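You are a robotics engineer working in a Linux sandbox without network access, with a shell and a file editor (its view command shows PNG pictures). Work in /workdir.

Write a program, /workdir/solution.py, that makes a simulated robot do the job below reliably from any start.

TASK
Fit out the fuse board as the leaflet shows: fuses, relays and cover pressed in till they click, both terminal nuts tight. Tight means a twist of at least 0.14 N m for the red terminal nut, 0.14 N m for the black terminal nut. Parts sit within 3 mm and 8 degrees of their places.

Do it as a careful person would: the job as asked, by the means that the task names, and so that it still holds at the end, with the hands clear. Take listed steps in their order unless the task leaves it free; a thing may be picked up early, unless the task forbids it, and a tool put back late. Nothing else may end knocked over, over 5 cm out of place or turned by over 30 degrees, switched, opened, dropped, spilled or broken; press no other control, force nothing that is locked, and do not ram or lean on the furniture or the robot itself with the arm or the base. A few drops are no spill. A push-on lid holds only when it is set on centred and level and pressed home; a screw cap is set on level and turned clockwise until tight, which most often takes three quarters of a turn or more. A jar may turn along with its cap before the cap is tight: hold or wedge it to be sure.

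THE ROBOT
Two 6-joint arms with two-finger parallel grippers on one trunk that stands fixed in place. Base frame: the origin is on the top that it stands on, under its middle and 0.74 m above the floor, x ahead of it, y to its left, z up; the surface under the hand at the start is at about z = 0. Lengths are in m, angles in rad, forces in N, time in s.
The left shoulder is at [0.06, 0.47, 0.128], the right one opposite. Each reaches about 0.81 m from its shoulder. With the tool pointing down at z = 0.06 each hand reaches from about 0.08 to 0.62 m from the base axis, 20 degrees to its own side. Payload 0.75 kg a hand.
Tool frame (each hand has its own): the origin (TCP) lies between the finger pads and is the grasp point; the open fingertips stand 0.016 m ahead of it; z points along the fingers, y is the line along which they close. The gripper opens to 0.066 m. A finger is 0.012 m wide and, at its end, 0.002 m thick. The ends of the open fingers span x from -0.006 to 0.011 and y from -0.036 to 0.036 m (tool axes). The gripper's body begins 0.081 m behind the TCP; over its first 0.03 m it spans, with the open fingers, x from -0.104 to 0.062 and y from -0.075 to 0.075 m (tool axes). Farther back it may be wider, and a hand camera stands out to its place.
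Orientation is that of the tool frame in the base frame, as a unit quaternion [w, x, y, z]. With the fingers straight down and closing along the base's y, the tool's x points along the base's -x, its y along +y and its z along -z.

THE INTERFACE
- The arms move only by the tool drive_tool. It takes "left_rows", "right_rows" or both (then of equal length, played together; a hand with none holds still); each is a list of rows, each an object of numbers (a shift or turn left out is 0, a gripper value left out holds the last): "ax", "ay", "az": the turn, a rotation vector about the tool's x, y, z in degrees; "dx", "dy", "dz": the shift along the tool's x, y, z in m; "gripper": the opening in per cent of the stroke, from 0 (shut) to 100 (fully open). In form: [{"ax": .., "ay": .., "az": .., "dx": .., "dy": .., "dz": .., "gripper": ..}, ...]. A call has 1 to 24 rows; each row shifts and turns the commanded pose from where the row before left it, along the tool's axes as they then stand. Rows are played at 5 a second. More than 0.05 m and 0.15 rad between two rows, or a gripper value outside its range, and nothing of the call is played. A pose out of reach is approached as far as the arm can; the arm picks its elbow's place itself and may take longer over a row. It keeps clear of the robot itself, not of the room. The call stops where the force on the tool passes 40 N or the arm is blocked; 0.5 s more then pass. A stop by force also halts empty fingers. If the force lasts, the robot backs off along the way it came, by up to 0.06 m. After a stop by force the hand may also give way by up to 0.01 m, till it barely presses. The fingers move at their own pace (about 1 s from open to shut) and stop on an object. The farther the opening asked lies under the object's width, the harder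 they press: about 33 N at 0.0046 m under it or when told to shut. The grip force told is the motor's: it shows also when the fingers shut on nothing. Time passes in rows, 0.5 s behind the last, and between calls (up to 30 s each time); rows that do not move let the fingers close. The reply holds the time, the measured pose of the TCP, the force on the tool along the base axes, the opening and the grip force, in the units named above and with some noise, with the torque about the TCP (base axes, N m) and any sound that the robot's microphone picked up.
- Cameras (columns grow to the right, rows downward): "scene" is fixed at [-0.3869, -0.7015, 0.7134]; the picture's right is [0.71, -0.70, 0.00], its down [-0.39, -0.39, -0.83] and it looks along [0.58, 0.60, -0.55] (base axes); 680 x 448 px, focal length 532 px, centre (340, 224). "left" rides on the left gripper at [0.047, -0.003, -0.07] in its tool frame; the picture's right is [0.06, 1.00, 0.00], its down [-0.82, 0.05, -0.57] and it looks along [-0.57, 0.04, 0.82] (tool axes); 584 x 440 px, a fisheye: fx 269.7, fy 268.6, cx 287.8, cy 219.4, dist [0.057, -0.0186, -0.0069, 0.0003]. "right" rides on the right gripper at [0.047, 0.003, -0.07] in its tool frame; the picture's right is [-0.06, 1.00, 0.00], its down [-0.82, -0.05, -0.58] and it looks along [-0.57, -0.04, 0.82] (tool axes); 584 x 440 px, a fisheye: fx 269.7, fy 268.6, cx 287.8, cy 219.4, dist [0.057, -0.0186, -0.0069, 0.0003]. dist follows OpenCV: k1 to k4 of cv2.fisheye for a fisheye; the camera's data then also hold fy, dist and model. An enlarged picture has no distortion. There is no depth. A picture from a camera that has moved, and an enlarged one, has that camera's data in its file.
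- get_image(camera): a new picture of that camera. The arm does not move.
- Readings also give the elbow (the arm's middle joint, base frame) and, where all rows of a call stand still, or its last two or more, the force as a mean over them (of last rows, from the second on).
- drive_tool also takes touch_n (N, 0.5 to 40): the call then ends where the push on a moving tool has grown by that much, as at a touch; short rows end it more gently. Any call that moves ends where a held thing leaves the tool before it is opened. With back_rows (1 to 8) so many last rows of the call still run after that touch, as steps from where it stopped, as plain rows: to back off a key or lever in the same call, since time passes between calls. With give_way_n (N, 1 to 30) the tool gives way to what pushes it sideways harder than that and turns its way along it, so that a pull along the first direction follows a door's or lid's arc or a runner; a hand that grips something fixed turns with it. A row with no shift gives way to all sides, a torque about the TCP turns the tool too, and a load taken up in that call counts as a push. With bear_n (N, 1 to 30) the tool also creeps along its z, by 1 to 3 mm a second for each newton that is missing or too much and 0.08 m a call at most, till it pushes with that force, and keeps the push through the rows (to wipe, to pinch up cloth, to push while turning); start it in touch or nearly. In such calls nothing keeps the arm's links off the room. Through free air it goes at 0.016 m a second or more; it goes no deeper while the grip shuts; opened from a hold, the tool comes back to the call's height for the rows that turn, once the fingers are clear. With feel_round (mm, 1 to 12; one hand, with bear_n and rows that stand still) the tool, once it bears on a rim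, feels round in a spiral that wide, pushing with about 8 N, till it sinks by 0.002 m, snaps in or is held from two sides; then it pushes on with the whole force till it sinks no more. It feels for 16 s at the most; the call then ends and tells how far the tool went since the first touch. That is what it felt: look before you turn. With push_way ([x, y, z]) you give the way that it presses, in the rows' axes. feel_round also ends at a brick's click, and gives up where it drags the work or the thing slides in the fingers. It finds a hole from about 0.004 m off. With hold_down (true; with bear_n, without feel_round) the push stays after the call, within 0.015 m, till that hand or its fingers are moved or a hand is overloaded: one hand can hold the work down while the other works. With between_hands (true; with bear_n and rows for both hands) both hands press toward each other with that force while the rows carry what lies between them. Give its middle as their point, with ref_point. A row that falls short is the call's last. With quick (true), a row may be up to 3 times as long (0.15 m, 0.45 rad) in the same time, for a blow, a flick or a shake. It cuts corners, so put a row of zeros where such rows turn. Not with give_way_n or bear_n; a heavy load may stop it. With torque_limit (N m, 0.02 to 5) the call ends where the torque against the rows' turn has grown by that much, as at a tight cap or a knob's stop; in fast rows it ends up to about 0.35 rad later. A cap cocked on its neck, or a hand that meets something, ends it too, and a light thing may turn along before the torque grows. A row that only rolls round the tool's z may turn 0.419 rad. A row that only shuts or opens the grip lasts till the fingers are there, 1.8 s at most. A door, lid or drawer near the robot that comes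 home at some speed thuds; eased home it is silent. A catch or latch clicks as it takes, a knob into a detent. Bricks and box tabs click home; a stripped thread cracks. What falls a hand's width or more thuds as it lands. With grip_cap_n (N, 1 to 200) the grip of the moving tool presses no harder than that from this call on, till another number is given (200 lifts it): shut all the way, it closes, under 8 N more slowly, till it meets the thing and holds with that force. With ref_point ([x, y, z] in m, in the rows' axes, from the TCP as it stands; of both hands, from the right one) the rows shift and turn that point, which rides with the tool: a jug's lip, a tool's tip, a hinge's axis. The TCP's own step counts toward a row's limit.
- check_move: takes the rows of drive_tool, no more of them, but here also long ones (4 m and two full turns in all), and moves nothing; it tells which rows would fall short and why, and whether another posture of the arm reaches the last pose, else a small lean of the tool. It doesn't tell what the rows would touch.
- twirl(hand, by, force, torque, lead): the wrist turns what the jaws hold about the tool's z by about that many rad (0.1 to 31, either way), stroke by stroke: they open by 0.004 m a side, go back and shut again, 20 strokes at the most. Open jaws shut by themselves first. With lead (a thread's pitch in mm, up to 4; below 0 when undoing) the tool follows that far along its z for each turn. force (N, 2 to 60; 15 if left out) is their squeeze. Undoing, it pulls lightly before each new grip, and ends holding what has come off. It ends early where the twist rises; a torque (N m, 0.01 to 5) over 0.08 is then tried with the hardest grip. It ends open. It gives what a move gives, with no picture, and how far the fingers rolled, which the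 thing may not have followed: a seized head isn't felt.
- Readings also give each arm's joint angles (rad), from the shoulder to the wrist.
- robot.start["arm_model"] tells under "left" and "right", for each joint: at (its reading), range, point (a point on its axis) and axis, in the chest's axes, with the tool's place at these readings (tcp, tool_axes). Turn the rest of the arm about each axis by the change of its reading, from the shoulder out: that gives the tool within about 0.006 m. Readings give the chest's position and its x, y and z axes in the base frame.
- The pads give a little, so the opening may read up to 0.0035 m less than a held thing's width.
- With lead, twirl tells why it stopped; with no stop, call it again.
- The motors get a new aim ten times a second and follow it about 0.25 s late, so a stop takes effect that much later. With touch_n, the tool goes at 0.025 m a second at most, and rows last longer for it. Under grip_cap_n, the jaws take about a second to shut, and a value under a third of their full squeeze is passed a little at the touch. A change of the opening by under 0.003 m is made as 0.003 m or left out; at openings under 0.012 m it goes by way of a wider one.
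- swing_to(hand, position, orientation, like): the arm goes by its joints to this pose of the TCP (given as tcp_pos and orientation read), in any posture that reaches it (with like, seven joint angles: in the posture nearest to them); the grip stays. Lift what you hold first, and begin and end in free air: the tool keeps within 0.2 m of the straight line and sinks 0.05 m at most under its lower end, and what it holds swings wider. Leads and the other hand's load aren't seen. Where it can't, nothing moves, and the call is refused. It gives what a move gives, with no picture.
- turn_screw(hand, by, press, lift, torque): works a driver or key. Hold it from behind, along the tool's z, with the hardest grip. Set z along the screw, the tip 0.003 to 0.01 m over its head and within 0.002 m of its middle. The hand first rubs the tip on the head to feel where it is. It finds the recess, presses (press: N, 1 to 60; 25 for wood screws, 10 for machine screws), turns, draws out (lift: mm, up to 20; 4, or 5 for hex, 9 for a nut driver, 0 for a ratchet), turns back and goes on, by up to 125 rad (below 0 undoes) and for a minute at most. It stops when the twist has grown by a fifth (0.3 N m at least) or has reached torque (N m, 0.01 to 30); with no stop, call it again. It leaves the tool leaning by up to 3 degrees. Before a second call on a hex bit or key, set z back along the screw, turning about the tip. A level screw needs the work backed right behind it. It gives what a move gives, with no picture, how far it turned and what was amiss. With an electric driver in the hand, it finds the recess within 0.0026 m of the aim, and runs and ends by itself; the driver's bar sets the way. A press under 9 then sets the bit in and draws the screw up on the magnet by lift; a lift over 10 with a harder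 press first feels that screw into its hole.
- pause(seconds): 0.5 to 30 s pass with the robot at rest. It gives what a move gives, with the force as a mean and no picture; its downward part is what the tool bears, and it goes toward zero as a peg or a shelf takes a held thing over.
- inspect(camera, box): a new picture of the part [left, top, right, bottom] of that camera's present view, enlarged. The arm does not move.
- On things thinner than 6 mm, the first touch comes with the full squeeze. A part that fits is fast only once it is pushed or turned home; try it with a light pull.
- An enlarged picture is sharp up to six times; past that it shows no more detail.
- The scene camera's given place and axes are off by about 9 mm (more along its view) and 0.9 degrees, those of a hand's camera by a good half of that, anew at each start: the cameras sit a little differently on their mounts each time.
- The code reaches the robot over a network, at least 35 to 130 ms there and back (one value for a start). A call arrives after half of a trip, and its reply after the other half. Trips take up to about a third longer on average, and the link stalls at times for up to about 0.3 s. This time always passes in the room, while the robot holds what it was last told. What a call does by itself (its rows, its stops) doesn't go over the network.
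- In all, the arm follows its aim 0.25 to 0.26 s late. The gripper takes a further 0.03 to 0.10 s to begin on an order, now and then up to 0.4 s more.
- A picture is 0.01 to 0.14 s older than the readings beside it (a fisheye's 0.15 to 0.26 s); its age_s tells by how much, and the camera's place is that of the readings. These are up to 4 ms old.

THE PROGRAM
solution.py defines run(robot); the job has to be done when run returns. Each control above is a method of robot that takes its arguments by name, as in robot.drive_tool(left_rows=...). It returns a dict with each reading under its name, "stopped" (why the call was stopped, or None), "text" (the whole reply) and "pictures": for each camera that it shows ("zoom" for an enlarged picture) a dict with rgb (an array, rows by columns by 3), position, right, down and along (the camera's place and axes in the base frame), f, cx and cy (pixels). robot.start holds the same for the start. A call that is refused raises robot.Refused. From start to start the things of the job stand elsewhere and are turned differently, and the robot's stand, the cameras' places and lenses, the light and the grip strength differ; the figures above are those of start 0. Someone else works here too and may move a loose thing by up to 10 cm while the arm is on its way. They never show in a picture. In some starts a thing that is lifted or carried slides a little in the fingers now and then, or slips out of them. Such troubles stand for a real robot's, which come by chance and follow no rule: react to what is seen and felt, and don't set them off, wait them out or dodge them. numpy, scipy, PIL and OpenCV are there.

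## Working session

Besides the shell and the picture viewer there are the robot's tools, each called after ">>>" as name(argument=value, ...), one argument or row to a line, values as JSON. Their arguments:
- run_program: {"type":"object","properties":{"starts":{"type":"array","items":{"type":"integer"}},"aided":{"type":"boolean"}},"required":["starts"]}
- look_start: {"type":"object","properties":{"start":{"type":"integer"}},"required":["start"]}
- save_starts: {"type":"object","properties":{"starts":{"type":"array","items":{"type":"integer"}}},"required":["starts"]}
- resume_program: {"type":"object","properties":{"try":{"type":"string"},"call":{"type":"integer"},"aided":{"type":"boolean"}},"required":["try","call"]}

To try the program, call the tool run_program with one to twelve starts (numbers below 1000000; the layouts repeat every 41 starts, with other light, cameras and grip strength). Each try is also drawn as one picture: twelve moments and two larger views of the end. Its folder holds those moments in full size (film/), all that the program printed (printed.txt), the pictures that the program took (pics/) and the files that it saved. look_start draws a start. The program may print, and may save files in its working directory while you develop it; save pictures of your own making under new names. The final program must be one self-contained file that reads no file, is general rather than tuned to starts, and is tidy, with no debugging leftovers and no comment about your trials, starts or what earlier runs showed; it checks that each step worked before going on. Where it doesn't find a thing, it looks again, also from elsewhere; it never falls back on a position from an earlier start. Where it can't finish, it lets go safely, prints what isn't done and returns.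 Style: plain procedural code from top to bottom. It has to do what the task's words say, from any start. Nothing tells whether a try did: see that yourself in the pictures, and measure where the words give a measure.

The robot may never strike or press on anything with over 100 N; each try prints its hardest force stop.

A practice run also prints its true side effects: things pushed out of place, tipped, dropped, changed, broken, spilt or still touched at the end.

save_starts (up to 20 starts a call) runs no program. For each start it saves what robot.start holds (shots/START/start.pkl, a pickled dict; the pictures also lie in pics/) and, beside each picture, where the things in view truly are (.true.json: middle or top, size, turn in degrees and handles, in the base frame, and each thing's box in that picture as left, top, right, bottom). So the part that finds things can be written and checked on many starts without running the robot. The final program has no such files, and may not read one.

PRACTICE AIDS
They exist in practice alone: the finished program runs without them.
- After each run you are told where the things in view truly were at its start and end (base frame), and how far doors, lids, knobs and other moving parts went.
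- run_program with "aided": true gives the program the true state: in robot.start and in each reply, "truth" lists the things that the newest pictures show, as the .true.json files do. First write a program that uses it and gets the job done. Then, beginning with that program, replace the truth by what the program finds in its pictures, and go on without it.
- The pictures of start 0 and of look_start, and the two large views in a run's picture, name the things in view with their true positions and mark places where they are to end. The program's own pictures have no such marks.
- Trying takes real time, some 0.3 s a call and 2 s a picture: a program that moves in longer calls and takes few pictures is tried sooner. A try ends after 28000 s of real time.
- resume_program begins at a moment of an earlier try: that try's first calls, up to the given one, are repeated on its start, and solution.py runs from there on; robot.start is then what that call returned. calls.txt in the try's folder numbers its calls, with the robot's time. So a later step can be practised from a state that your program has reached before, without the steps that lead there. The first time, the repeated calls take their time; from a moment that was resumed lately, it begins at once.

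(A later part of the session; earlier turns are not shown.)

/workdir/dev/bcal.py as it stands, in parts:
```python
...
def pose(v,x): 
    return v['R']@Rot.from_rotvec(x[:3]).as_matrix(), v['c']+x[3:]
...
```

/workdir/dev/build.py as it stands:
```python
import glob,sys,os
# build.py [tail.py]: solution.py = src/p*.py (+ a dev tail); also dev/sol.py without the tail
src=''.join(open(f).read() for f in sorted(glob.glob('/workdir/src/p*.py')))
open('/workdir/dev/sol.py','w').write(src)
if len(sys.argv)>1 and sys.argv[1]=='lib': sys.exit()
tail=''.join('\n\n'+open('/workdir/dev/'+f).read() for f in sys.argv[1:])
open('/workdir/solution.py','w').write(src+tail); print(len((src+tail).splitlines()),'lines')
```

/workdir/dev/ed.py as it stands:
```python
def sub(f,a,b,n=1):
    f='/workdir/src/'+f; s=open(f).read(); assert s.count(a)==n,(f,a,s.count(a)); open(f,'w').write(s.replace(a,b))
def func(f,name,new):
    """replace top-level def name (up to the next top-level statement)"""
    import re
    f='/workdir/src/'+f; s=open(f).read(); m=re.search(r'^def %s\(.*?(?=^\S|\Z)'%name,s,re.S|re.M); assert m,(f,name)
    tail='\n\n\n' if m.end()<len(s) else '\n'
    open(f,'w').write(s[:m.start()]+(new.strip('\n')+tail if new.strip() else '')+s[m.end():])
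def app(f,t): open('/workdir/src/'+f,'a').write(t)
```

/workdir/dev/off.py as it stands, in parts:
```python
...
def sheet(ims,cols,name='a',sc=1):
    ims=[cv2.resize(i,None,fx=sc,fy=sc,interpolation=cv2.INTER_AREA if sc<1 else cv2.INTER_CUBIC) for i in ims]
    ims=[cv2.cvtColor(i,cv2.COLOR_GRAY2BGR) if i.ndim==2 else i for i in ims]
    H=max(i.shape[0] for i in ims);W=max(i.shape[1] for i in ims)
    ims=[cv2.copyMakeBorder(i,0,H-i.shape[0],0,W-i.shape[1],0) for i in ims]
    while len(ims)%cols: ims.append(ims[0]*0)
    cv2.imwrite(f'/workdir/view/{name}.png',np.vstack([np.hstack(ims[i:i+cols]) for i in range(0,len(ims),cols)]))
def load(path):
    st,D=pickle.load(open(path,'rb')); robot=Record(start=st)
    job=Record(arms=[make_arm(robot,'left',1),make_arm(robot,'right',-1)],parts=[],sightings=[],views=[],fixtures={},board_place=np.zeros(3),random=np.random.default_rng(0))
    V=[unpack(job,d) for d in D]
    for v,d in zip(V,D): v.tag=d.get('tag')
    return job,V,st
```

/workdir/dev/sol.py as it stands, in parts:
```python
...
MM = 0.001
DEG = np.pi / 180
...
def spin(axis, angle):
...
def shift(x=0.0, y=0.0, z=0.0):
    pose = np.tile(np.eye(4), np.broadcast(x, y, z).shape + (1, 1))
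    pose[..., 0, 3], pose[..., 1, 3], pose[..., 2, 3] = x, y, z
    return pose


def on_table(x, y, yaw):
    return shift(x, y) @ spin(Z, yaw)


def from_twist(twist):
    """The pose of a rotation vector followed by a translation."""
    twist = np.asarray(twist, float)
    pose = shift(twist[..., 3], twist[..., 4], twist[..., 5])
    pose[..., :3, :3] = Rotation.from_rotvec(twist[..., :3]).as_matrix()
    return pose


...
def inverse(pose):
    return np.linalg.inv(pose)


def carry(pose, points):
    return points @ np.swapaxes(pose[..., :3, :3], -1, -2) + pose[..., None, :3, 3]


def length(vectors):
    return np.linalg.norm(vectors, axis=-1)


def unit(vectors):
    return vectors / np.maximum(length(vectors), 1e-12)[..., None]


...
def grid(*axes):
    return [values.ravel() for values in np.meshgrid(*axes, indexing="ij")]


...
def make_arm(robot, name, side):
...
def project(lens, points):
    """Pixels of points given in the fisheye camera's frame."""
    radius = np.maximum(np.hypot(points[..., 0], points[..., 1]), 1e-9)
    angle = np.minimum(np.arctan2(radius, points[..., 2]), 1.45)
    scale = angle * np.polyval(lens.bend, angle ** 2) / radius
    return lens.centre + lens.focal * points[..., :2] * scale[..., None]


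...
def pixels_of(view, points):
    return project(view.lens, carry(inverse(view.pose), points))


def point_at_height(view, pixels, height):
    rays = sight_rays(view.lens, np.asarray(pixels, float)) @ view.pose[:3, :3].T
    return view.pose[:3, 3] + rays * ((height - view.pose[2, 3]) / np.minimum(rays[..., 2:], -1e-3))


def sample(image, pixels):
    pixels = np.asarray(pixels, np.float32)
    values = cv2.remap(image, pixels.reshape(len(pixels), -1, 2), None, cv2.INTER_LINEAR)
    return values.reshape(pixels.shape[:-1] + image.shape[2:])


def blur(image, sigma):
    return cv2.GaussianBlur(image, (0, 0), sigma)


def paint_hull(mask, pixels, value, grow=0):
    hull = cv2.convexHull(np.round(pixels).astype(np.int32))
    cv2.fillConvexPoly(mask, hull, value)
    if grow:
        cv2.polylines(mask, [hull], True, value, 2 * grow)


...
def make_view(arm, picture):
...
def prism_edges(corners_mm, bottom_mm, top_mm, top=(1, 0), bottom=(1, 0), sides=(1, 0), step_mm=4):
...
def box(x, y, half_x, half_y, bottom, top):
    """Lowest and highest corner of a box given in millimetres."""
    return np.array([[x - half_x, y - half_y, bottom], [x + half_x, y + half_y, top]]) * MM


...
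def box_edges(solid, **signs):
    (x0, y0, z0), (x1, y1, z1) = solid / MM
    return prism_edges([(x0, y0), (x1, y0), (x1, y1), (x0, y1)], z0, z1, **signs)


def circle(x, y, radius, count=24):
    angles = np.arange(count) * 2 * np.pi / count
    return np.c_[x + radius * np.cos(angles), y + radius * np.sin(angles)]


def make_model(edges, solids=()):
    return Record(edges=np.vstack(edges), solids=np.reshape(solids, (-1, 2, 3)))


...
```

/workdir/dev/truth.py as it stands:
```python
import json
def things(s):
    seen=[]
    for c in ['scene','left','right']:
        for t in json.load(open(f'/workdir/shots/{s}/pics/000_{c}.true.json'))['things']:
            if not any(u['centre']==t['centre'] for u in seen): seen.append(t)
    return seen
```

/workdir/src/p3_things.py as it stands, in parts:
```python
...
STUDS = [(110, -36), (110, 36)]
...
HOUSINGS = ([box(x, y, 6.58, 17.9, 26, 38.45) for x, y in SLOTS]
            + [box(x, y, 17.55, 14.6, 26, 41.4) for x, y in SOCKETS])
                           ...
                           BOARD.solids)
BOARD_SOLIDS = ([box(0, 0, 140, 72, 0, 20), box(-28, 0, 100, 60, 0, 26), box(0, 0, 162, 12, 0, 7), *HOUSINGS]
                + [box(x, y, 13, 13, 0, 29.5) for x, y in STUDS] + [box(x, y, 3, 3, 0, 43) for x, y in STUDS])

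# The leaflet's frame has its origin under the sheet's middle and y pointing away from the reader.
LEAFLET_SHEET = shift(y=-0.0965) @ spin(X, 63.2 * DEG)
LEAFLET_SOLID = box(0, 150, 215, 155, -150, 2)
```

View /workdir/view/a.png

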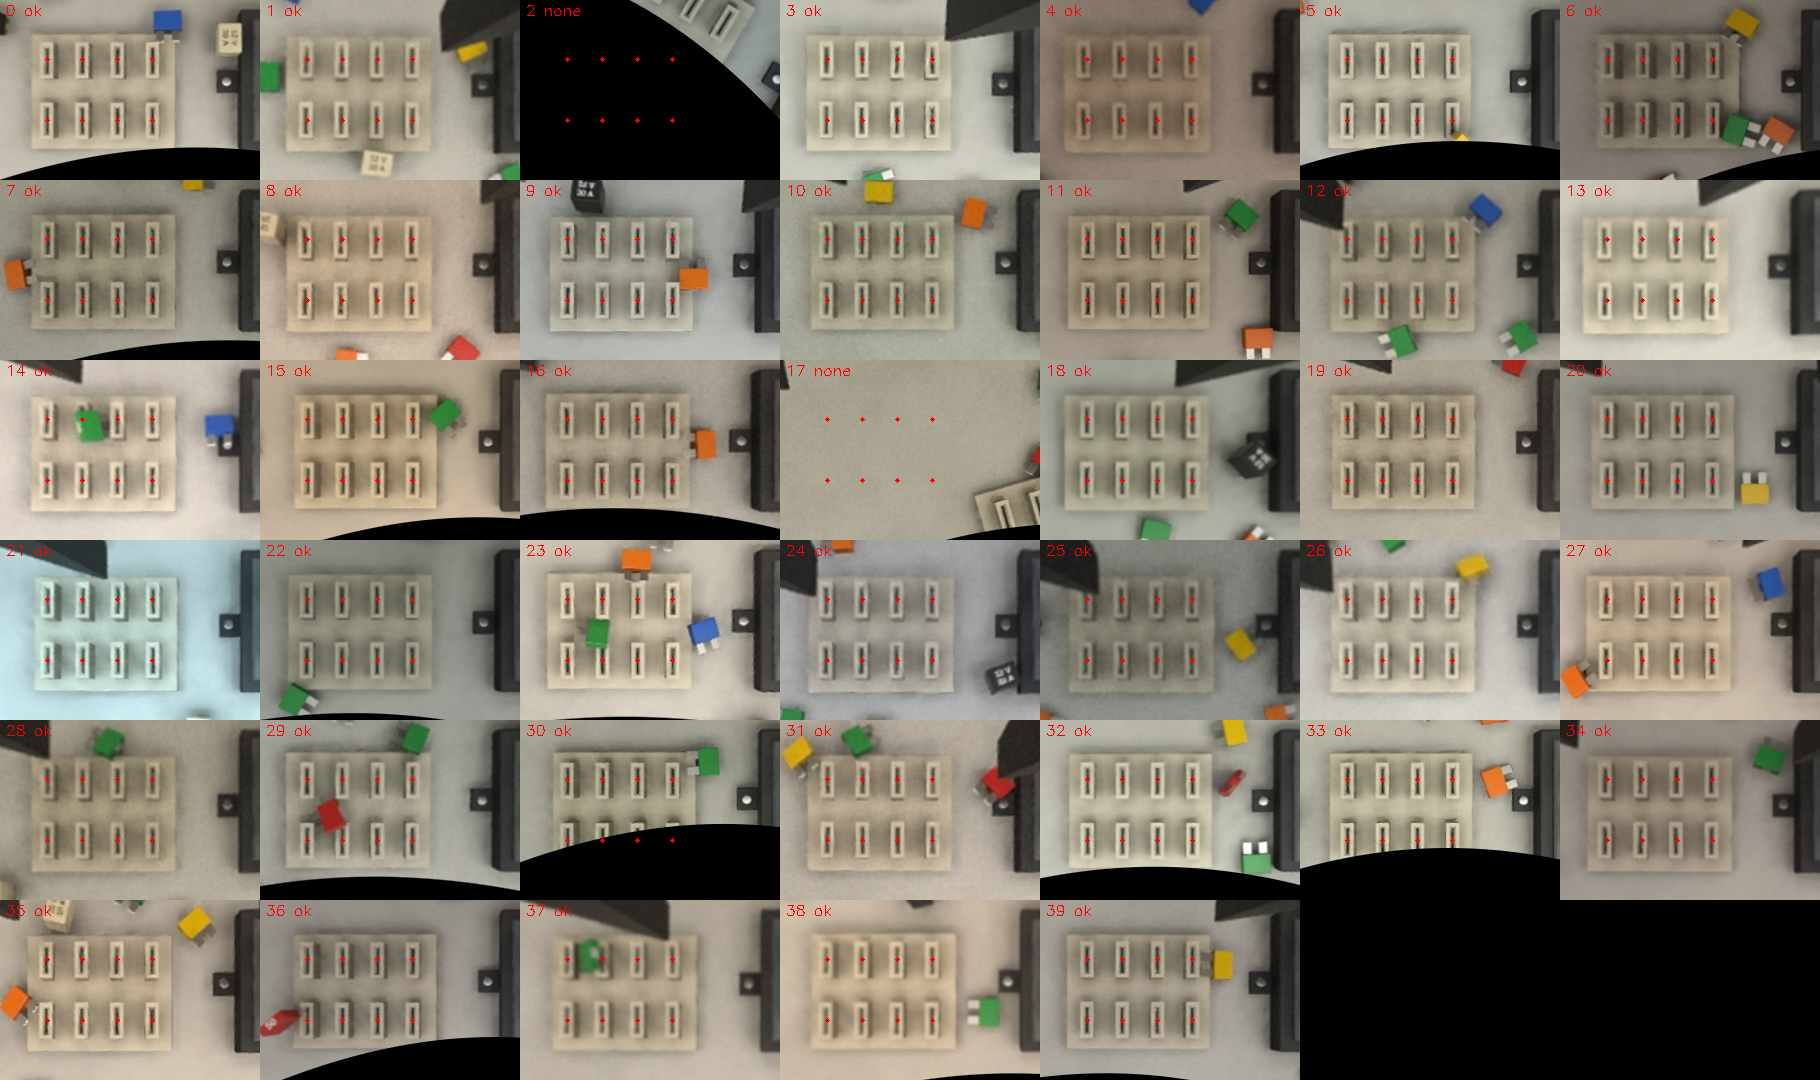

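```bash
cd /workdir && cat > dev/t7.py <<'E'
from off import *
from truth import things
from collections import defaultdict
R=defaultdict(list)
for S in range(40):
    st=pickle.load(open(f'/workdir/shots/{S}/start.pkl','rb')); robot=Record(start=st)
    for name,side in (('left',1),('right',-1)):
        arm=make_arm(robot,name,side); v=make_view(arm,st['pictures'][name])
        px=np.stack(grid(np.arange(0,584,6.),np.arange(0,440,6.)),-1); P=point_at_height(v,px,0)
        ok=(sample(v.free,px)>.9)&(P[:,0]>0.03)&(P[:,0]<0.5)&(abs(P[:,1])<0.45)
        c=sample(v.rgb,px[ok]); c=c[c.sum(1)>np.median(c.sum(1))]; tab=np.median(c,0)
        R['table'].append(np.r_[tab,0])
        w=v.rgb/tab
        import json
        for t in json.load(open(f'/workdir/shots/{S}/pics/000_{name}.true.json'))['things']:
            if t['name']=='leaflet': continue
            l,tp,r,b=[int(x) for x in t['box']]
            if l<5 or tp<5 or r>578 or b>434 or v.free[tp:b,l:r].min()<1: continue
            q=w[tp:b,l:r].reshape(-1,3)
            a=q[:,0]-(q[:,1]+q[:,2])/2; bb=(q[:,1]-q[:,2])*.866; ch=np.hypot(a,bb); val=q.max(1)
            if 'black' in t['name']: k=val<np.percentile(val,40)
            elif 'cover' in t['name']: k=ch>np.percentile(ch,60)
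            else: k=ch>np.percentile(ch,78)
            R[t['name']].append([np.degrees(np.arctan2(bb[k].mean(),a[k].mean())),np.median(ch[k]),np.median(ch[k]/val[k]),np.median(val[k])])
for k,x in R.items():
    x=np.array(x); print(k,len(x)); print(np.percentile(x,[0,5,50,95,100],axis=0).T)
E
cd dev && time python3 t7.py
```

```text
Traceback (most recent call last):
  File "/workdir/dev/t7.py", line 17, in <module>
    l,tp,r,b=[int(x) for x in t['box']]
                              ~^^^^^^^
KeyError: 'box'

real	0m0.630s
user	0m0.525s
sys	0m0.052s
```

```bash
cd /workdir && head -c 600 shots/0/pics/000_left.true.json; python3 -c "
import json; d=json.load(open('shots/0/pics/000_left.true.json')); print(); print(d.keys()); print(d['things'][0])"
```

```text
{"time_s": 0.0, "things": [{"name": "blue fuse", "centre": [0.366, 0.113, 0.008], "size": [0.009, 0.029, 0.034], "yaw": -178.0, "tilt": 101, "foot_top_z": [0.0, 0.015], "box": [276, 96, 301, 124]}, {"name": "red fuse", "centre": [0.143, -0.002, 0.005], "size": [0.009, 0.029, 0.034], "yaw": -120.0, "tilt": 90, "foot_top_z": [0.0, 0.009], "box": [159, -88, 211, -51]}, {"name": "orange fuse", "centre": [0.166, -0.263, 0.005], "size": [0.009, 0.029, 0.034], "yaw": -105.0, "tilt": 90, "foot_top_z": [0.0, 0.009], "box": [19, 1, 33, 21]}, {"name": "yellow fuse", "centre": [0.162, 0.211, 0.005], "size
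dict_keys(['time_s', 'things'])
{'name': 'blue fuse', 'centre': [0.366, 0.113, 0.008], 'size': [0.009, 0.029, 0.034], 'yaw': -178.0, 'tilt': 101, 'foot_top_z': [0.0, 0.015], 'box': [276, 96, 301, 124]}
```

```bash
cd /workdir && python3 - <<'E'
s=open('dev/t7.py').read()
s=s.replace("if t['name']=='leaflet': continue","if t['name']=='leaflet' or 'box' not in t: continue\n            u=pixels_of(v,np.array([t['centre']]))[0]\n            if length(u-[(t['box'][0]+t['box'][2])/2,(t['box'][1]+t['box'][3])/2])>25: continue")
open('dev/t7.py','w').write(s)
E
cd dev && time python3 t7.py
```

```text
table 80
[[122.   142.   173.5  207.4  229.  ]
 [116.   137.   169.   208.1  233.  ]
 [106.   126.9  156.   193.05 238.  ]
 [  0.     0.     0.     0.     0.  ]]
blue fuse 32
[[-139.36 -139.02 -138.38 -136.39 -135.72]
 [   0.5     0.54    0.63    0.7     0.73]
 [   0.47    0.52    0.66    0.69    0.69]
 [   0.84    0.87    0.99    1.06    1.09]]
green fuse 50
[[126.31 128.9  131.12 132.77 133.3 ]
 [  0.07   0.33   0.42   0.48   0.48]
 [  0.21   0.38   0.58   0.62   0.63]
 [  0.36   0.65   0.75   0.87   0.91]]
orange fuse 51
[[18.63 19.06 22.9  25.79 25.99]
 [ 0.6   0.64  0.79  0.92  0.96]
 [ 0.52  0.54  0.69  0.79  0.8 ]
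 [ 1.04  1.08  1.17  1.26  1.28]]
black relay 20
[[-162.43 -149.11   38.39  133.24  155.37]
 [   0.01    0.01    0.01    0.01    0.02]
 [   0.02    0.02    0.04    0.07    0.1 ]
 [   0.21    0.21    0.28    0.42    0.42]]
cream relay 22
[[40.74 45.62 47.19 48.44 53.51]
 [ 0.12  0.13  0.14  0.15  0.16]
 [ 0.11  0.11  0.14  0.17  0.17]
 [ 0.84  0.86  1.04  1.14  1.15]]
black terminal nut 17
[[-172.53 -169.73  -88.93   69.13   74.73]
 [   0.01    0.01    0.01    0.01    0.01]
 [    nan     nan     nan     nan     nan]
 [   0.22    0.23    0.33    0.44    0.45]]
yellow fuse 53
[[46.96 48.07 49.65 50.73 51.39]
 [ 0.63  0.67  0.89  1.03  1.05]
 [ 0.53  0.58  0.82  0.88  0.9 ]
 [ 0.99  1.02  1.14  1.22  1.23]]
red terminal nut 15
[[0.7  0.71 1.29 1.99 2.53]
 [0.48 0.51 0.59 0.67 0.73]
 [0.57 0.58 0.62 0.7  0.74]
 [0.87 0.87 0.98 1.03 1.08]]
red fuse 25
[[-0.16 -0.12  1.87  2.57  4.93]
 [ 0.41  0.41  0.68  0.77  0.79]
 [ 0.49  0.54  0.71  0.79  0.8 ]
 [ 0.68  0.76  0.96  1.07  1.13]]/workdir/dev/t7.py:26: RuntimeWarning: invalid value encountered in divide
  R[t['name']].append([np.degrees(np.arctan2(bb[k].mean(),a[k].mean())),np.median(ch[k]),np.median(ch[k]/val[k]),np.median(val[k])])

real	0m1.957s
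user	0m1.828s
sys	0m0.111s
```

```bash
cd /workdir && python3 - <<'E'
import sys; sys.path.insert(0,'dev')
from ed import *
sub('p3_things.py','''BOARD_SOLIDS = ([box(0, 0, 140, 72, 0, 20), box(-28, 0, 100, 60, 0, 26), box(0, 0, 162, 12, 0, 7), *HOUSINGS]
                + [box(x, y, 13, 13, 0, 29.5) for x, y in STUDS] + [box(x, y, 3, 3, 0, 43) for x, y in STUDS])
''','''BOARD_SOLIDS = ([box(0, 0, 140, 72, 0, 20), box(-28, 0, 100, 60, 0, 26), box(0, 0, 162, 12, 0, 4.5), *HOUSINGS]
                + [box(0, 0, 155, 4, 0, 7)] + [box(x, y, half, half, 0, top) for x, y in STUDS for half, top in ((13, 29.5), (3, 43))])
RACK_SOLIDS = [box(-280, -10, 75, 60, 0, 6)] + [box(x, y, 6.6, 17.9, 0, 19) for x, y in
                                                zip(*grid(-332.5 + 35 * np.arange(4), [20.5, -40.5]))]
''')
app('p3_things.py','''

def make_kind(name, outline, half_height, legs, rest, turns):
    """A kind of part, in a frame at the middle of its body with z up as it sits on the board.

    rest: its pose on the table; turns: the ways to turn it that leave its body looking the same.
    """
    body = np.array([[*np.min(outline, 0), -half_height], [*np.max(outline, 0), half_height]]) * MM
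    hull = np.vstack([np.c_[outline, np.full(len(outline), z)] for z in (-half_height, half_height)]) * MM
    return Record(name=name, half=body[1], hull=hull, solids=[body, *legs], rest=rest, turns=turns,
                  skin=np.vstack([hull, *map(box_corners, legs)]),
                  model=make_model([prism_edges(outline, -half_height, half_height, step_mm=1.5)]),
                  legs=make_model([box_edges(leg, top=(0, 0), step_mm=1.5) for leg in legs] or [np.zeros((0, 14))], [body]))


def rectangle(half_x, half_y):
    return np.array([(-half_x, -half_y), (half_x, -half_y), (half_x, half_y), (-half_x, half_y)])


FUSE = make_kind("fuse", rectangle(4.5, 14.5), 10.75, [box(0, y, 0.4, 4, -23.3, -10.75) for y in (-8, 8)],
                 shift(z=4.5 * MM) @ spin(Y, 90 * DEG), spin(Y, np.array([0, 180]) * DEG))
RELAY = make_kind("relay", rectangle(14, 11), 13, [box(0, 0, 10, 8, -23, -13)],
                  shift(z=23 * MM), spin(Y, np.array([0, 90, 180, 270]) * DEG))
NUT = make_kind("terminal nut", circle(0, 0, 11.8), 8, [], shift(z=8 * MM), spin(Y, np.array([0, 180]) * DEG))
COVER = make_kind("cover", rectangle(103.5, 63.5), 25, [box(0, 0, 22, 7, 25, 40)], shift(z=25 * MM), spin(Y, np.zeros(1)))
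''')
open('src/p6_parts.py','w').write('''

# ---------------------------------------------------------------- finding the parts

HUES = {"red": 2, "orange": 23, "yellow": 49, "green": 131, "blue": -138, "cream": 47}
DIRECTIONS = circle(0, 0, 1)


def balanced(job, view):
    """A view's picture in shares of the bare table's colour."""
    pixels = np.stack(grid(*[np.arange(0, size, 5.0) for size in view.grey.shape[::-1]]), -1)
    x, y, _ = carry(inverse(job.board), point_at_height(view, pixels, 0)).T
    bare = ((sample(view.free, pixels) > 0.9) & (np.abs(x + 0.05) < 0.55) & (np.abs(y + 0.05) < 0.3)
            & ((np.abs(x + 0.1) > 0.27) | (np.abs(y) > 0.085)))
    colours = sample(view.rgb, pixels[bare] if bare.sum() > 100 else pixels)
    return (view.rgb / np.median(colours[colours.sum(1) >= np.median(colours.sum(1))], 0)).astype(np.float32)


def likeness(image, colour):
    """How strongly each pixel shows a colour, and which pixels count as having it."""
    red, green, blue = np.moveaxis(blur(image, 1.0 if colour == "cream" else 0.6), -1, 0)
    if colour == "black":
        brightest = np.maximum(np.maximum(red, green), blue)
        return 1 - brightest, (brightest < 0.55) & (np.minimum(np.minimum(red, green), blue) > brightest - 0.1)
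    chroma = (red - (green + blue) / 2 + 0.866j * (green - blue)) * np.exp(-1j * HUES[colour] * DEG)
    along, aside, level = chroma.real, np.abs(chroma.imag), np.maximum((red + green + blue) / 3, 0.2)
    if colour == "cream":
        return 4 * along.astype(np.float32), (along > 0.07 * level) & (along < 0.3 * level) & (aside < 0.7 * along) & (level > 0.45)
    return along.astype(np.float32), (along > 0.38 * level) & (aside < (0.5 if colour in ("green", "blue") else 0.2) * along)


def paint_solid(mask, view, pose, solid, value, grow):
    """Paint a box as the fisheye bends it."""
    x, y, z = np.linspace(*solid, 2 if length(solid[1] - solid[0]) < 0.06 else 7).T
    for x_span in zip(x, x[1:]):
        for y_span in zip(y, y[1:]):
            corners = carry(inverse(view.pose) @ pose, np.stack(grid(x_span, y_span, z[[0, -1]]), -1))
            if (unit(corners)[:, 2] > 0.2).all():
                paint_hull(mask, project(view.lens, corners), value, grow)


def open_pixels(job, view, colour):
    """Where a part of this colour can be told from the fingers and the fixed things."""
    free, (sheet, _) = view.free.copy(), job.fixtures["leaflet"]
    solids = {"black": BOARD_SOLIDS[:3] + HOUSINGS, "cream": RACK_SOLIDS + BOARD_SOLIDS[-4:]}.get(colour, BOARD_SOLIDS[-4:])
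    for solid in solids:
        paint_solid(free, view, job.board, solid, 0, 2)
    if job.leaflet_found:
        paint_solid(free, view, sheet, LEAFLET_FACE, 0, 0)
    return free


def blobs_in(job, view, colour):
    """Patches of a colour that are about as large as a part, with their extents in all directions."""
    strength, mask = likeness(view.balanced, colour)
    free = open_pixels(job, view, colour)
    mask = cv2.morphologyEx((mask & (free > 0)).astype(np.uint8), cv2.MORPH_OPEN, np.ones((3, 3), np.uint8))
    mask = cv2.morphologyEx(mask, cv2.MORPH_CLOSE, np.ones((3, 3), np.uint8))
    blobs = []
    for contour in cv2.findContours(mask, cv2.RETR_EXTERNAL, cv2.CHAIN_APPROX_SIMPLE)[0]:
        outline = contour[:, 0].astype(float)
        middle = (outline.min(0) + outline.max(0)) / 2
        spot = point_at_height(view, middle, 0.012)
        scale = length(spot - view.pose[:3, 3]) / view.lens.focal[0]
        reach = outline @ DIRECTIONS.T
        whole = sample(free, outline[reach.argmax(0)] + 2.5 * DIRECTIONS) > 0.99
        if cv2.contourArea(contour) * scale ** 2 > 90 * MM ** 2 and np.ptp(reach, axis=0).max() * scale < 0.07 and scale < 2.6 * MM:
            blobs.append(Record(view=view, shot=(view, -strength, free), extents=reach.max(0) + 0.3, whole=whole, scale=scale,
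                                ray=unit(spot - view.pose[:3, 3]), spot=spot))
    return blobs


def meeting_point(blobs):
    """The point nearest to the blobs' lines of sight; one line alone meets the usual height of a part."""
    across = [np.eye(3) - np.outer(blob.ray, blob.ray) for blob in blobs]
    level = np.diag([0, 0, 0.003])
    return np.linalg.solve(sum(across) + level, sum(a @ blob.spot for a, blob in zip(across, blobs)) + level @ blobs[0].spot)


def group_blobs(blobs):
    """Sets of blobs from different views that show the same thing, the best attested first."""
    groups = []
    while True:
        best = []
        for index, first in enumerate(blobs):
            for second in blobs[index + 1:]:
                if second.view is not first.view and length(second.spot - first.spot) < 0.06:
                    point = meeting_point([first, second])
                    near = {id(b.view): b for b in blobs if length(np.cross(b.ray, point - b.spot)) < 4 * MM + 2.5 * b.scale}
                    if -0.006 < point[2] < 0.055 and len(near) > len(best):
                        best = list(near.values())
        if len(best) < 2:
            return groups
        groups.append(best)
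        blobs = [blob for blob in blobs if not any(blob is taken for taken in best)]


def outline_misfit(kind, blobs, poses):
    """Move each pose to where the blobs put it; return the poses and how badly their outlines then fit, in mm."""
    poses = poses.copy()
    for _ in range(2):
        normal, pull, misfit = np.eye(3) * 3000, 0, 0
        for blob in blobs:
            ways = DIRECTIONS[blob.whole]
            gap = blob.extents[blob.whole] - (pixels_of(blob.view, carry(poses, kind.hull)) @ ways.T).max(1)
            move = gap @ ways @ inverse(ways.T @ ways + 0.1 * np.eye(2))
            misfit += np.minimum(np.abs(gap - move @ ways.T) * blob.scale / MM, 4).sum(1)
            middle = poses[:, :3, 3].mean(0)
            slopes = (pixels_of(blob.view, middle + 1e-5 * np.eye(3)) - pixels_of(blob.view, middle[None])) / 1e-5 @ ways.T
            normal, pull = normal + slopes @ slopes.T, pull + gap @ slopes.T
        poses[:, :3, 3] += pull @ inverse(normal)
    return poses, misfit / max(sum(blob.whole.sum() for blob in blobs), 1)


def fit_part(job, kind, blobs, any_way):
    """The pose that best explains some blobs, and its misfit in mm. Lying at rest on the table is preferred."""
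    middle = shift(*meeting_point(blobs))
    level = spin(Z, np.arange(0, 180, 180 if kind is NUT else 2) * DEG) @ shift(z=-kind.rest[2, 3]) @ kind.rest
    poses, misfits = outline_misfit(kind, blobs, middle @ level)
    resting, misfit = poses[misfits.argmin()], misfits.min() + max(abs(poses[misfits.argmin(), 2, 3] - kind.rest[2, 3]) / MM - 2.5, 0) / 4
    if not any_way:
        return resting, misfit
    turns = from_twist(np.c_[Rotation.random(2500, job.random).as_rotvec(), np.zeros((2500, 3))])
    poses, misfits = outline_misfit(kind, blobs, np.concatenate([middle @ turns, resting[None]]))
    for spread in (7, 4, 2, 1):
        best = poses[np.argsort(misfits)[:8]]
        twists = job.random.normal(0, np.r_[[spread * DEG] * 3, 0, 0, 0], (320, 6))
        poses, misfits = outline_misfit(kind, blobs, np.concatenate([best, np.repeat(best, 40, 0) @ from_twist(twists)]))
    return (poses[misfits.argmin()], misfits.min()) if misfits.min() + 0.2 < misfit else (resting, misfit)
''')
sub('p3_things.py','LEAFLET_SOLID = box(0, 150, 215, 155, -150, 2)','LEAFLET_FACE = box(0, 150, 215, 152, 0, 0)\nLEAFLET_SOLID = box(0, 150, 215, 155, -150, 2)')
E
python3 dev/build.py lib; cat > dev/t8.py <<'E'
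from off import *
from truth import things
KIND={'fuse':FUSE,'relay':RELAY,'nut':NUT}
def cal(S):
    job,V=pickle.load(open(f'/tmp/cal{S}.pkl','rb'))
    L=[t for t in things(S) if t['name']=='leaflet'][0]
    job.fixtures['leaflet']=(on_table(*L['centre'][:2],L['yaw']*DEG)@LEAFLET_SHEET,[LEAFLET_SOLID]); job.leaflet_found=True
    for v in V: v.balanced=balanced(job,v)
    return job,V
if __name__=='__main__':
  for S in (2,5,12,14,29):
    job,V=cal(S); sv=[v for v in V if v.tag=='survey']; TH=things(S); t0=time.time()
    for col in ['red','orange','yellow','green','blue','cream','black']:
        bl=[b for v in sv for b in blobs_in(job,v,col)]
        for g in group_blobs(bl):
            p=meeting_point(g); t=min(TH,key=lambda t:length(np.array(t['centre'])-p))
            fs=[(k.name[:5],round(fit_part(job,k,g,False)[1],2)) for k in {'red':[FUSE,NUT],'black':[RELAY,NUT],'cream':[RELAY]}.get(col,[FUSE])]
            print(S,col,len(bl),len(g),t['name'],t['tilt'],np.round((p-t['centre'])*1000),fs)
    print('time',time.time()-t0)
E
cd dev; python3 t8.py
```

```text
2 red 6 3 red terminal nut 0 [-3. -1.  1.] [('fuse', np.float64(3.85)), ('termi', np.float64(0.93))]
2 orange 9 5 orange fuse 90 [ 5. -4.  4.] [('fuse', np.float64(1.55))]
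2 orange 9 4 orange fuse 90 [4. 1. 3.] [('fuse', np.float64(1.79))]
2 yellow 8 4 yellow fuse 100 [-2.  4.  4.] [('fuse', np.float64(3.21))]
2 yellow 8 4 yellow fuse 90 [-0. -7. -0.] [('fuse', np.float64(1.02))]
2 green 8 4 green fuse 90 [-6. -3. -1.] [('fuse', np.float64(1.86))]
2 green 8 4 green fuse 90 [-7.  4. -0.] [('fuse', np.float64(2.69))]
2 blue 5 5 blue fuse 90 [-1.  5.  0.] [('fuse', np.float64(1.54))]
2 cream 53 4 cream relay 0 [-1. -3.  9.] [('relay', np.float64(1.23))]
2 black 32 4 black terminal nut 0 [ 0. -0. -9.] [('relay', np.float64(7.01)), ('termi', np.float64(1.34))]
2 black 32 4 fuse cover 0 [-3. -2. 21.] [('relay', np.float64(10.53)), ('termi', np.float64(14.65))]
2 black 32 3 green fuse 90 [-62.  71.   6.] [('relay', np.float64(4.77)), ('termi', np.float64(6.27))]
2 black 32 3 black relay 0 [-2.  5. -5.] [('relay', np.float64(1.19)), ('termi', np.float64(5.24))]
2 black 32 2 cream relay 0 [ -0. -13.  -9.] [('relay', np.float64(6.93)), ('termi', np.float64(3.9))]
2 black 32 2 yellow fuse 100 [ 89. -37.   9.] [('relay', np.float64(4.02)), ('termi', np.float64(4.68))]
2 black 32 2 yellow fuse 100 [ 32. -29.  -3.] [('relay', np.float64(7.61)), ('termi', np.float64(3.64))]
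2 black 32 2 yellow fuse 90 [-3.  9. -3.] [('relay', np.float64(8.97)), ('termi', np.float64(4.63))]
time 1.089693546295166
5 red 6 4 red terminal nut 0 [-2.  1. -1.] [('fuse', np.float64(3.18)), ('termi', np.float64(0.89))]
5 red 6 2 red fuse 90 [ 2. -5.  3.] [('fuse', np.float64(1.78)), ('termi', np.float64(2.43))]
5 orange 9 5 orange fuse 90 [-1. -9. -0.] [('fuse', np.float64(1.33))]
5 orange 9 2 orange fuse 90 [ 5. -8.  1.] [('fuse', np.float64(0.82))]
5 yellow 7 4 yellow fuse 0 [4. 1. 5.] [('fuse', np.float64(9.03))]
5 yellow 7 3 yellow fuse 90 [ 4. -5. -2.] [('fuse', np.float64(1.78))]
5 green 3 2 green fuse 90 [-2.  3.  4.] [('fuse', np.float64(2.63))]
5 blue 4 4 blue fuse 90 [-6.  0. -2.] [('fuse', np.float64(1.83))]
5 black 18 5 fuse cover 0 [ 0. -8. 16.] [('relay', np.float64(9.78)), ('termi', np.float64(14.04))]
5 black 18 4 black terminal nut 0 [-5. -5. -1.] [('relay', np.float64(6.9)), ('termi', np.float64(0.98))]
5 black 18 3 black relay 0 [ 4.  0. -1.] [('relay', np.float64(1.36)), ('termi', np.float64(4.45))]
time 0.9434535503387451
12 red 4 2 red fuse 90 [-1.  5.  4.] [('fuse', np.float64(1.76)), ('termi', np.float64(2.25))]
12 red 4 2 red terminal nut 0 [ -1.  -1. -12.] [('fuse', np.float64(3.83)), ('termi', np.float64(0.73))]
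12 orange 17 4 orange fuse 90 [-5. -4. -2.] [('fuse', np.float64(1.16))]
12 orange 17 4 orange fuse 90 [-1.  6. -4.] [('fuse', np.float64(1.32))]
12 yellow 5 3 yellow fuse 90 [ 7. -4.  1.] [('fuse', np.float64(1.44))]
12 yellow 5 2 yellow fuse 90 [-5. -3.  1.] [('fuse', np.float64(1.69))]
12 green 8 5 green fuse 90 [ 4. -6. -1.] [('fuse', np.float64(2.14))]
12 green 8 3 green fuse 84 [ 3. -6. -5.] [('fuse', np.float64(1.77))]
12 blue 5 5 blue fuse 101 [ 7. -4. -4.] [('fuse', np.float64(2.18))]
12 cream 48 5 cream relay 0 [ 0. -0.  7.] [('relay', np.float64(2.02))]
12 cream 48 2 red terminal nut 0 [-354. -199.   -9.] [('relay', np.float64(8.78))]
12 cream 48 2 red terminal nut 0 [-273.   22.   23.] [('relay', np.float64(4.94))]
12 cream 48 2 leaflet 0 [  37.  209. -115.] [('relay', np.float64(6.73))]
12 cream 48 2 red terminal nut 0 [-291.  -36.  -12.] [('relay', np.float64(3.3))]
12 cream 48 2 red terminal nut 0 [-215.   36.   35.] [('relay', np.float64(9.84))]
12 cream 48 2 red terminal nut 0 [-332. -274.  -12.] [('relay', np.float64(10.15))]
12 cream 48 2 red terminal nut 0 [-276. -186.   15.] [('relay', np.float64(3.64))]
12 cream 48 2 red terminal nut 0 [-294. -173.   23.] [('relay', np.float64(5.31))]
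12 cream 48 2 red terminal nut 0 [-344. -170.   46.] [('relay', np.float64(11.55))]
12 cream 48 2 red terminal nut 0 [-266.  -88.   37.] [('relay', np.float64(8.54))]
12 black 27 5 fuse cover 0 [ 1. -1. 22.] [('relay', np.float64(10.67)), ('termi', np.float64(14.51))]
12 black 27 4 cream relay 0 [  0.  -1. -13.] [('relay', np.float64(8.28)), ('termi', np.float64(4.18))]
12 black 27 4 black relay 0 [ 4.  1. -2.] [('relay', np.float64(1.83)), ('termi', np.float64(5.48))]
12 black 27 4 black terminal nut 0 [ 1. -2.  1.] [('relay', np.float64(6.72)), ('termi', np.float64(0.94))]
time 1.5719208717346191
14 red 7 4 red terminal nut 0 [1. 4. 1.] [('fuse', np.float64(4.15)), ('termi', np.float64(0.71))]
14 red 7 3 red fuse 90 [9. 3. 6.] [('fuse', np.float64(2.64)), ('termi', np.float64(1.46))]
14 orange 8 3 orange fuse 90 [ 5.  7. -1.] [('fuse', np.float64(1.72))]
14 orange 8 3 orange fuse 90 [6. 1. 2.] [('fuse', np.float64(2.34))]
14 yellow 10 6 yellow fuse 90 [ 3. 10. -4.] [('fuse', np.float64(1.36))]
14 yellow 10 4 yellow fuse 90 [ 0. -4.  4.] [('fuse', np.float64(2.09))]
14 green 9 6 green fuse 51 [-1.  5.  5.] [('fuse', np.float64(6.86))]
14 green 9 3 green fuse 90 [ 4.  7. -1.] [('fuse', np.float64(2.78))]
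14 blue 6 6 blue fuse 108 [ 7.  4. -3.] [('fuse', np.float64(2.5))]
14 cream 52 4 cream relay 0 [ 0.  1. -2.] [('relay', np.float64(2.47))]
14 cream 52 2 orange fuse 90 [-252.  181.   29.] [('relay', np.float64(5.66))]
14 cream 52 2 orange fuse 90 [-237.  118.   25.] [('relay', np.float64(3.89))]
14 cream 52 2 orange fuse 90 [-257.   52.   14.] [('relay', np.float64(4.55))]
14 cream 52 2 cream relay 0 [-224. -306.   23.] [('relay', np.float64(7.03))]
14 cream 52 2 cream relay 0 [-240. -278.  -11.] [('relay', np.float64(7.22))]
14 black 27 5 fuse cover 0 [ 2.  4. 24.] [('relay', np.float64(11.26)), ('termi', np.float64(15.3))]
14 black 27 4 green fuse 51 [  7.  49. -12.] [('relay', np.float64(4.32)), ('termi', np.float64(3.16))]
14 black 27 4 green fuse 51 [ 7. -3. -8.] [('relay', np.float64(5.2)), ('termi', np.float64(3.45))]
14 black 27 4 black relay 0 [ 1.  4. -8.] [('relay', np.float64(3.85)), ('termi', np.float64(3.4))]
14 black 27 3 black terminal nut 0 [ 5.  2. -2.] [('relay', np.float64(6.54)), ('termi', np.float64(0.69))]
14 black 27 2 green fuse 51 [-48.  57. -21.] [('relay', np.float64(8.97)), ('termi', np.float64(6.53))]
time 1.3961131572723389
29 red 5 3 red terminal nut 0 [ 3. -2.  0.] [('fuse', np.float64(4.3)), ('termi', np.float64(1.47))]
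29 red 5 2 red fuse 71 [-2. -2.  3.] [('fuse', np.float64(5.05)), ('termi', np.float64(5.57))]
29 orange 8 4 orange fuse 90 [-6.  4. -1.] [('fuse', np.float64(1.7))]
29 orange 8 3 orange fuse 90 [ 3.  3. -4.] [('fuse', np.float64(1.54))]
29 yellow 4 2 yellow fuse 90 [-3.  5.  4.] [('fuse', np.float64(1.9))]
29 yellow 4 2 yellow fuse 90 [-12.   0.   6.] [('fuse', np.float64(7.19))]
29 green 9 5 green fuse 84 [-4. -1. -1.] [('fuse', np.float64(2.72))]
29 green 9 4 green fuse 90 [ 4.  6. -3.] [('fuse', np.float64(1.96))]
29 blue 5 5 blue fuse 90 [-5.  2.  1.] [('fuse', np.float64(1.55))]
29 cream 29 2 cream relay 0 [-4.  0.  6.] [('relay', np.float64(0.97))]
29 cream 29 2 red terminal nut 0 [-253.  -78.   22.] [('relay', np.float64(9.05))]
29 cream 29 2 red terminal nut 0 [-327.  -33.   -1.] [('relay', np.float64(6.78))]
29 cream 29 2 red terminal nut 0 [-328.   43.   22.] [('relay', np.float64(5.51))]
29 cream 29 2 red terminal nut 0 [-267.   68.   22.] [('relay', np.float64(3.26))]
29 black 24 4 fuse cover 0 [ 6.  3. 23.] [('relay', np.float64(10.67)), ('termi', np.float64(14.6))]
29 black 24 3 green fuse 84 [-7. 16. -6.] [('relay', np.float64(7.82)), ('termi', np.float64(4.31))]
29 black 24 3 black relay 0 [ 1.  6. -9.] [('relay', np.float64(5.07)), ('termi', np.float64(4.04))]
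29 black 24 2 cream relay 0 [  8.   3. -12.] [('relay', np.float64(7.53)), ('termi', np.float64(3.89))]
29 black 24 2 red fuse 71 [-10.  14.   2.] [('relay', np.float64(3.92)), ('termi', np.float64(7.1))]
29 black 24 2 black terminal nut 0 [ 1. -0. -4.] [('relay', np.float64(7.22)), ('termi', np.float64(0.4))]
29 black 24 2 green fuse 84 [-48.  36.  -1.] [('relay', np.float64(4.28)), ('termi', np.float64(2.99))]
time 0.7284512519836426
```

```bash
cd /workdir/dev && cat > t9.py <<'E'
from t8 import *
COL={'red':(0,0,255),'orange':(0,140,255),'yellow':(0,255,255),'green':(0,255,0),'blue':(255,0,0),'cream':(255,0,255),'black':(255,255,0)}
ims=[]
for S,ks in ((5,(0,1,4)),(12,(0,1,6)),(14,(0,1,4))):
    job,V=cal(S); sv=[v for v in V if v.tag=='survey']
    for k in ks:
        v=sv[k]; im=np.clip(v.balanced[...,::-1]*190,0,255).astype(np.uint8).copy()
        for c,cc in COL.items():
            m=(likeness(v.balanced,c)[1]&(open_pixels(job,v,c)>0)).astype(np.uint8)
            m=cv2.morphologyEx(m,cv2.MORPH_OPEN,np.ones((3,3),np.uint8))
            cv2.drawContours(im,cv2.findContours(m,cv2.RETR_EXTERNAL,cv2.CHAIN_APPROX_SIMPLE)[0],-1,cc,1)
        ims.append(im)
sheet(ims,3)
E
python3 t9.py
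```

```text
(no output)
```

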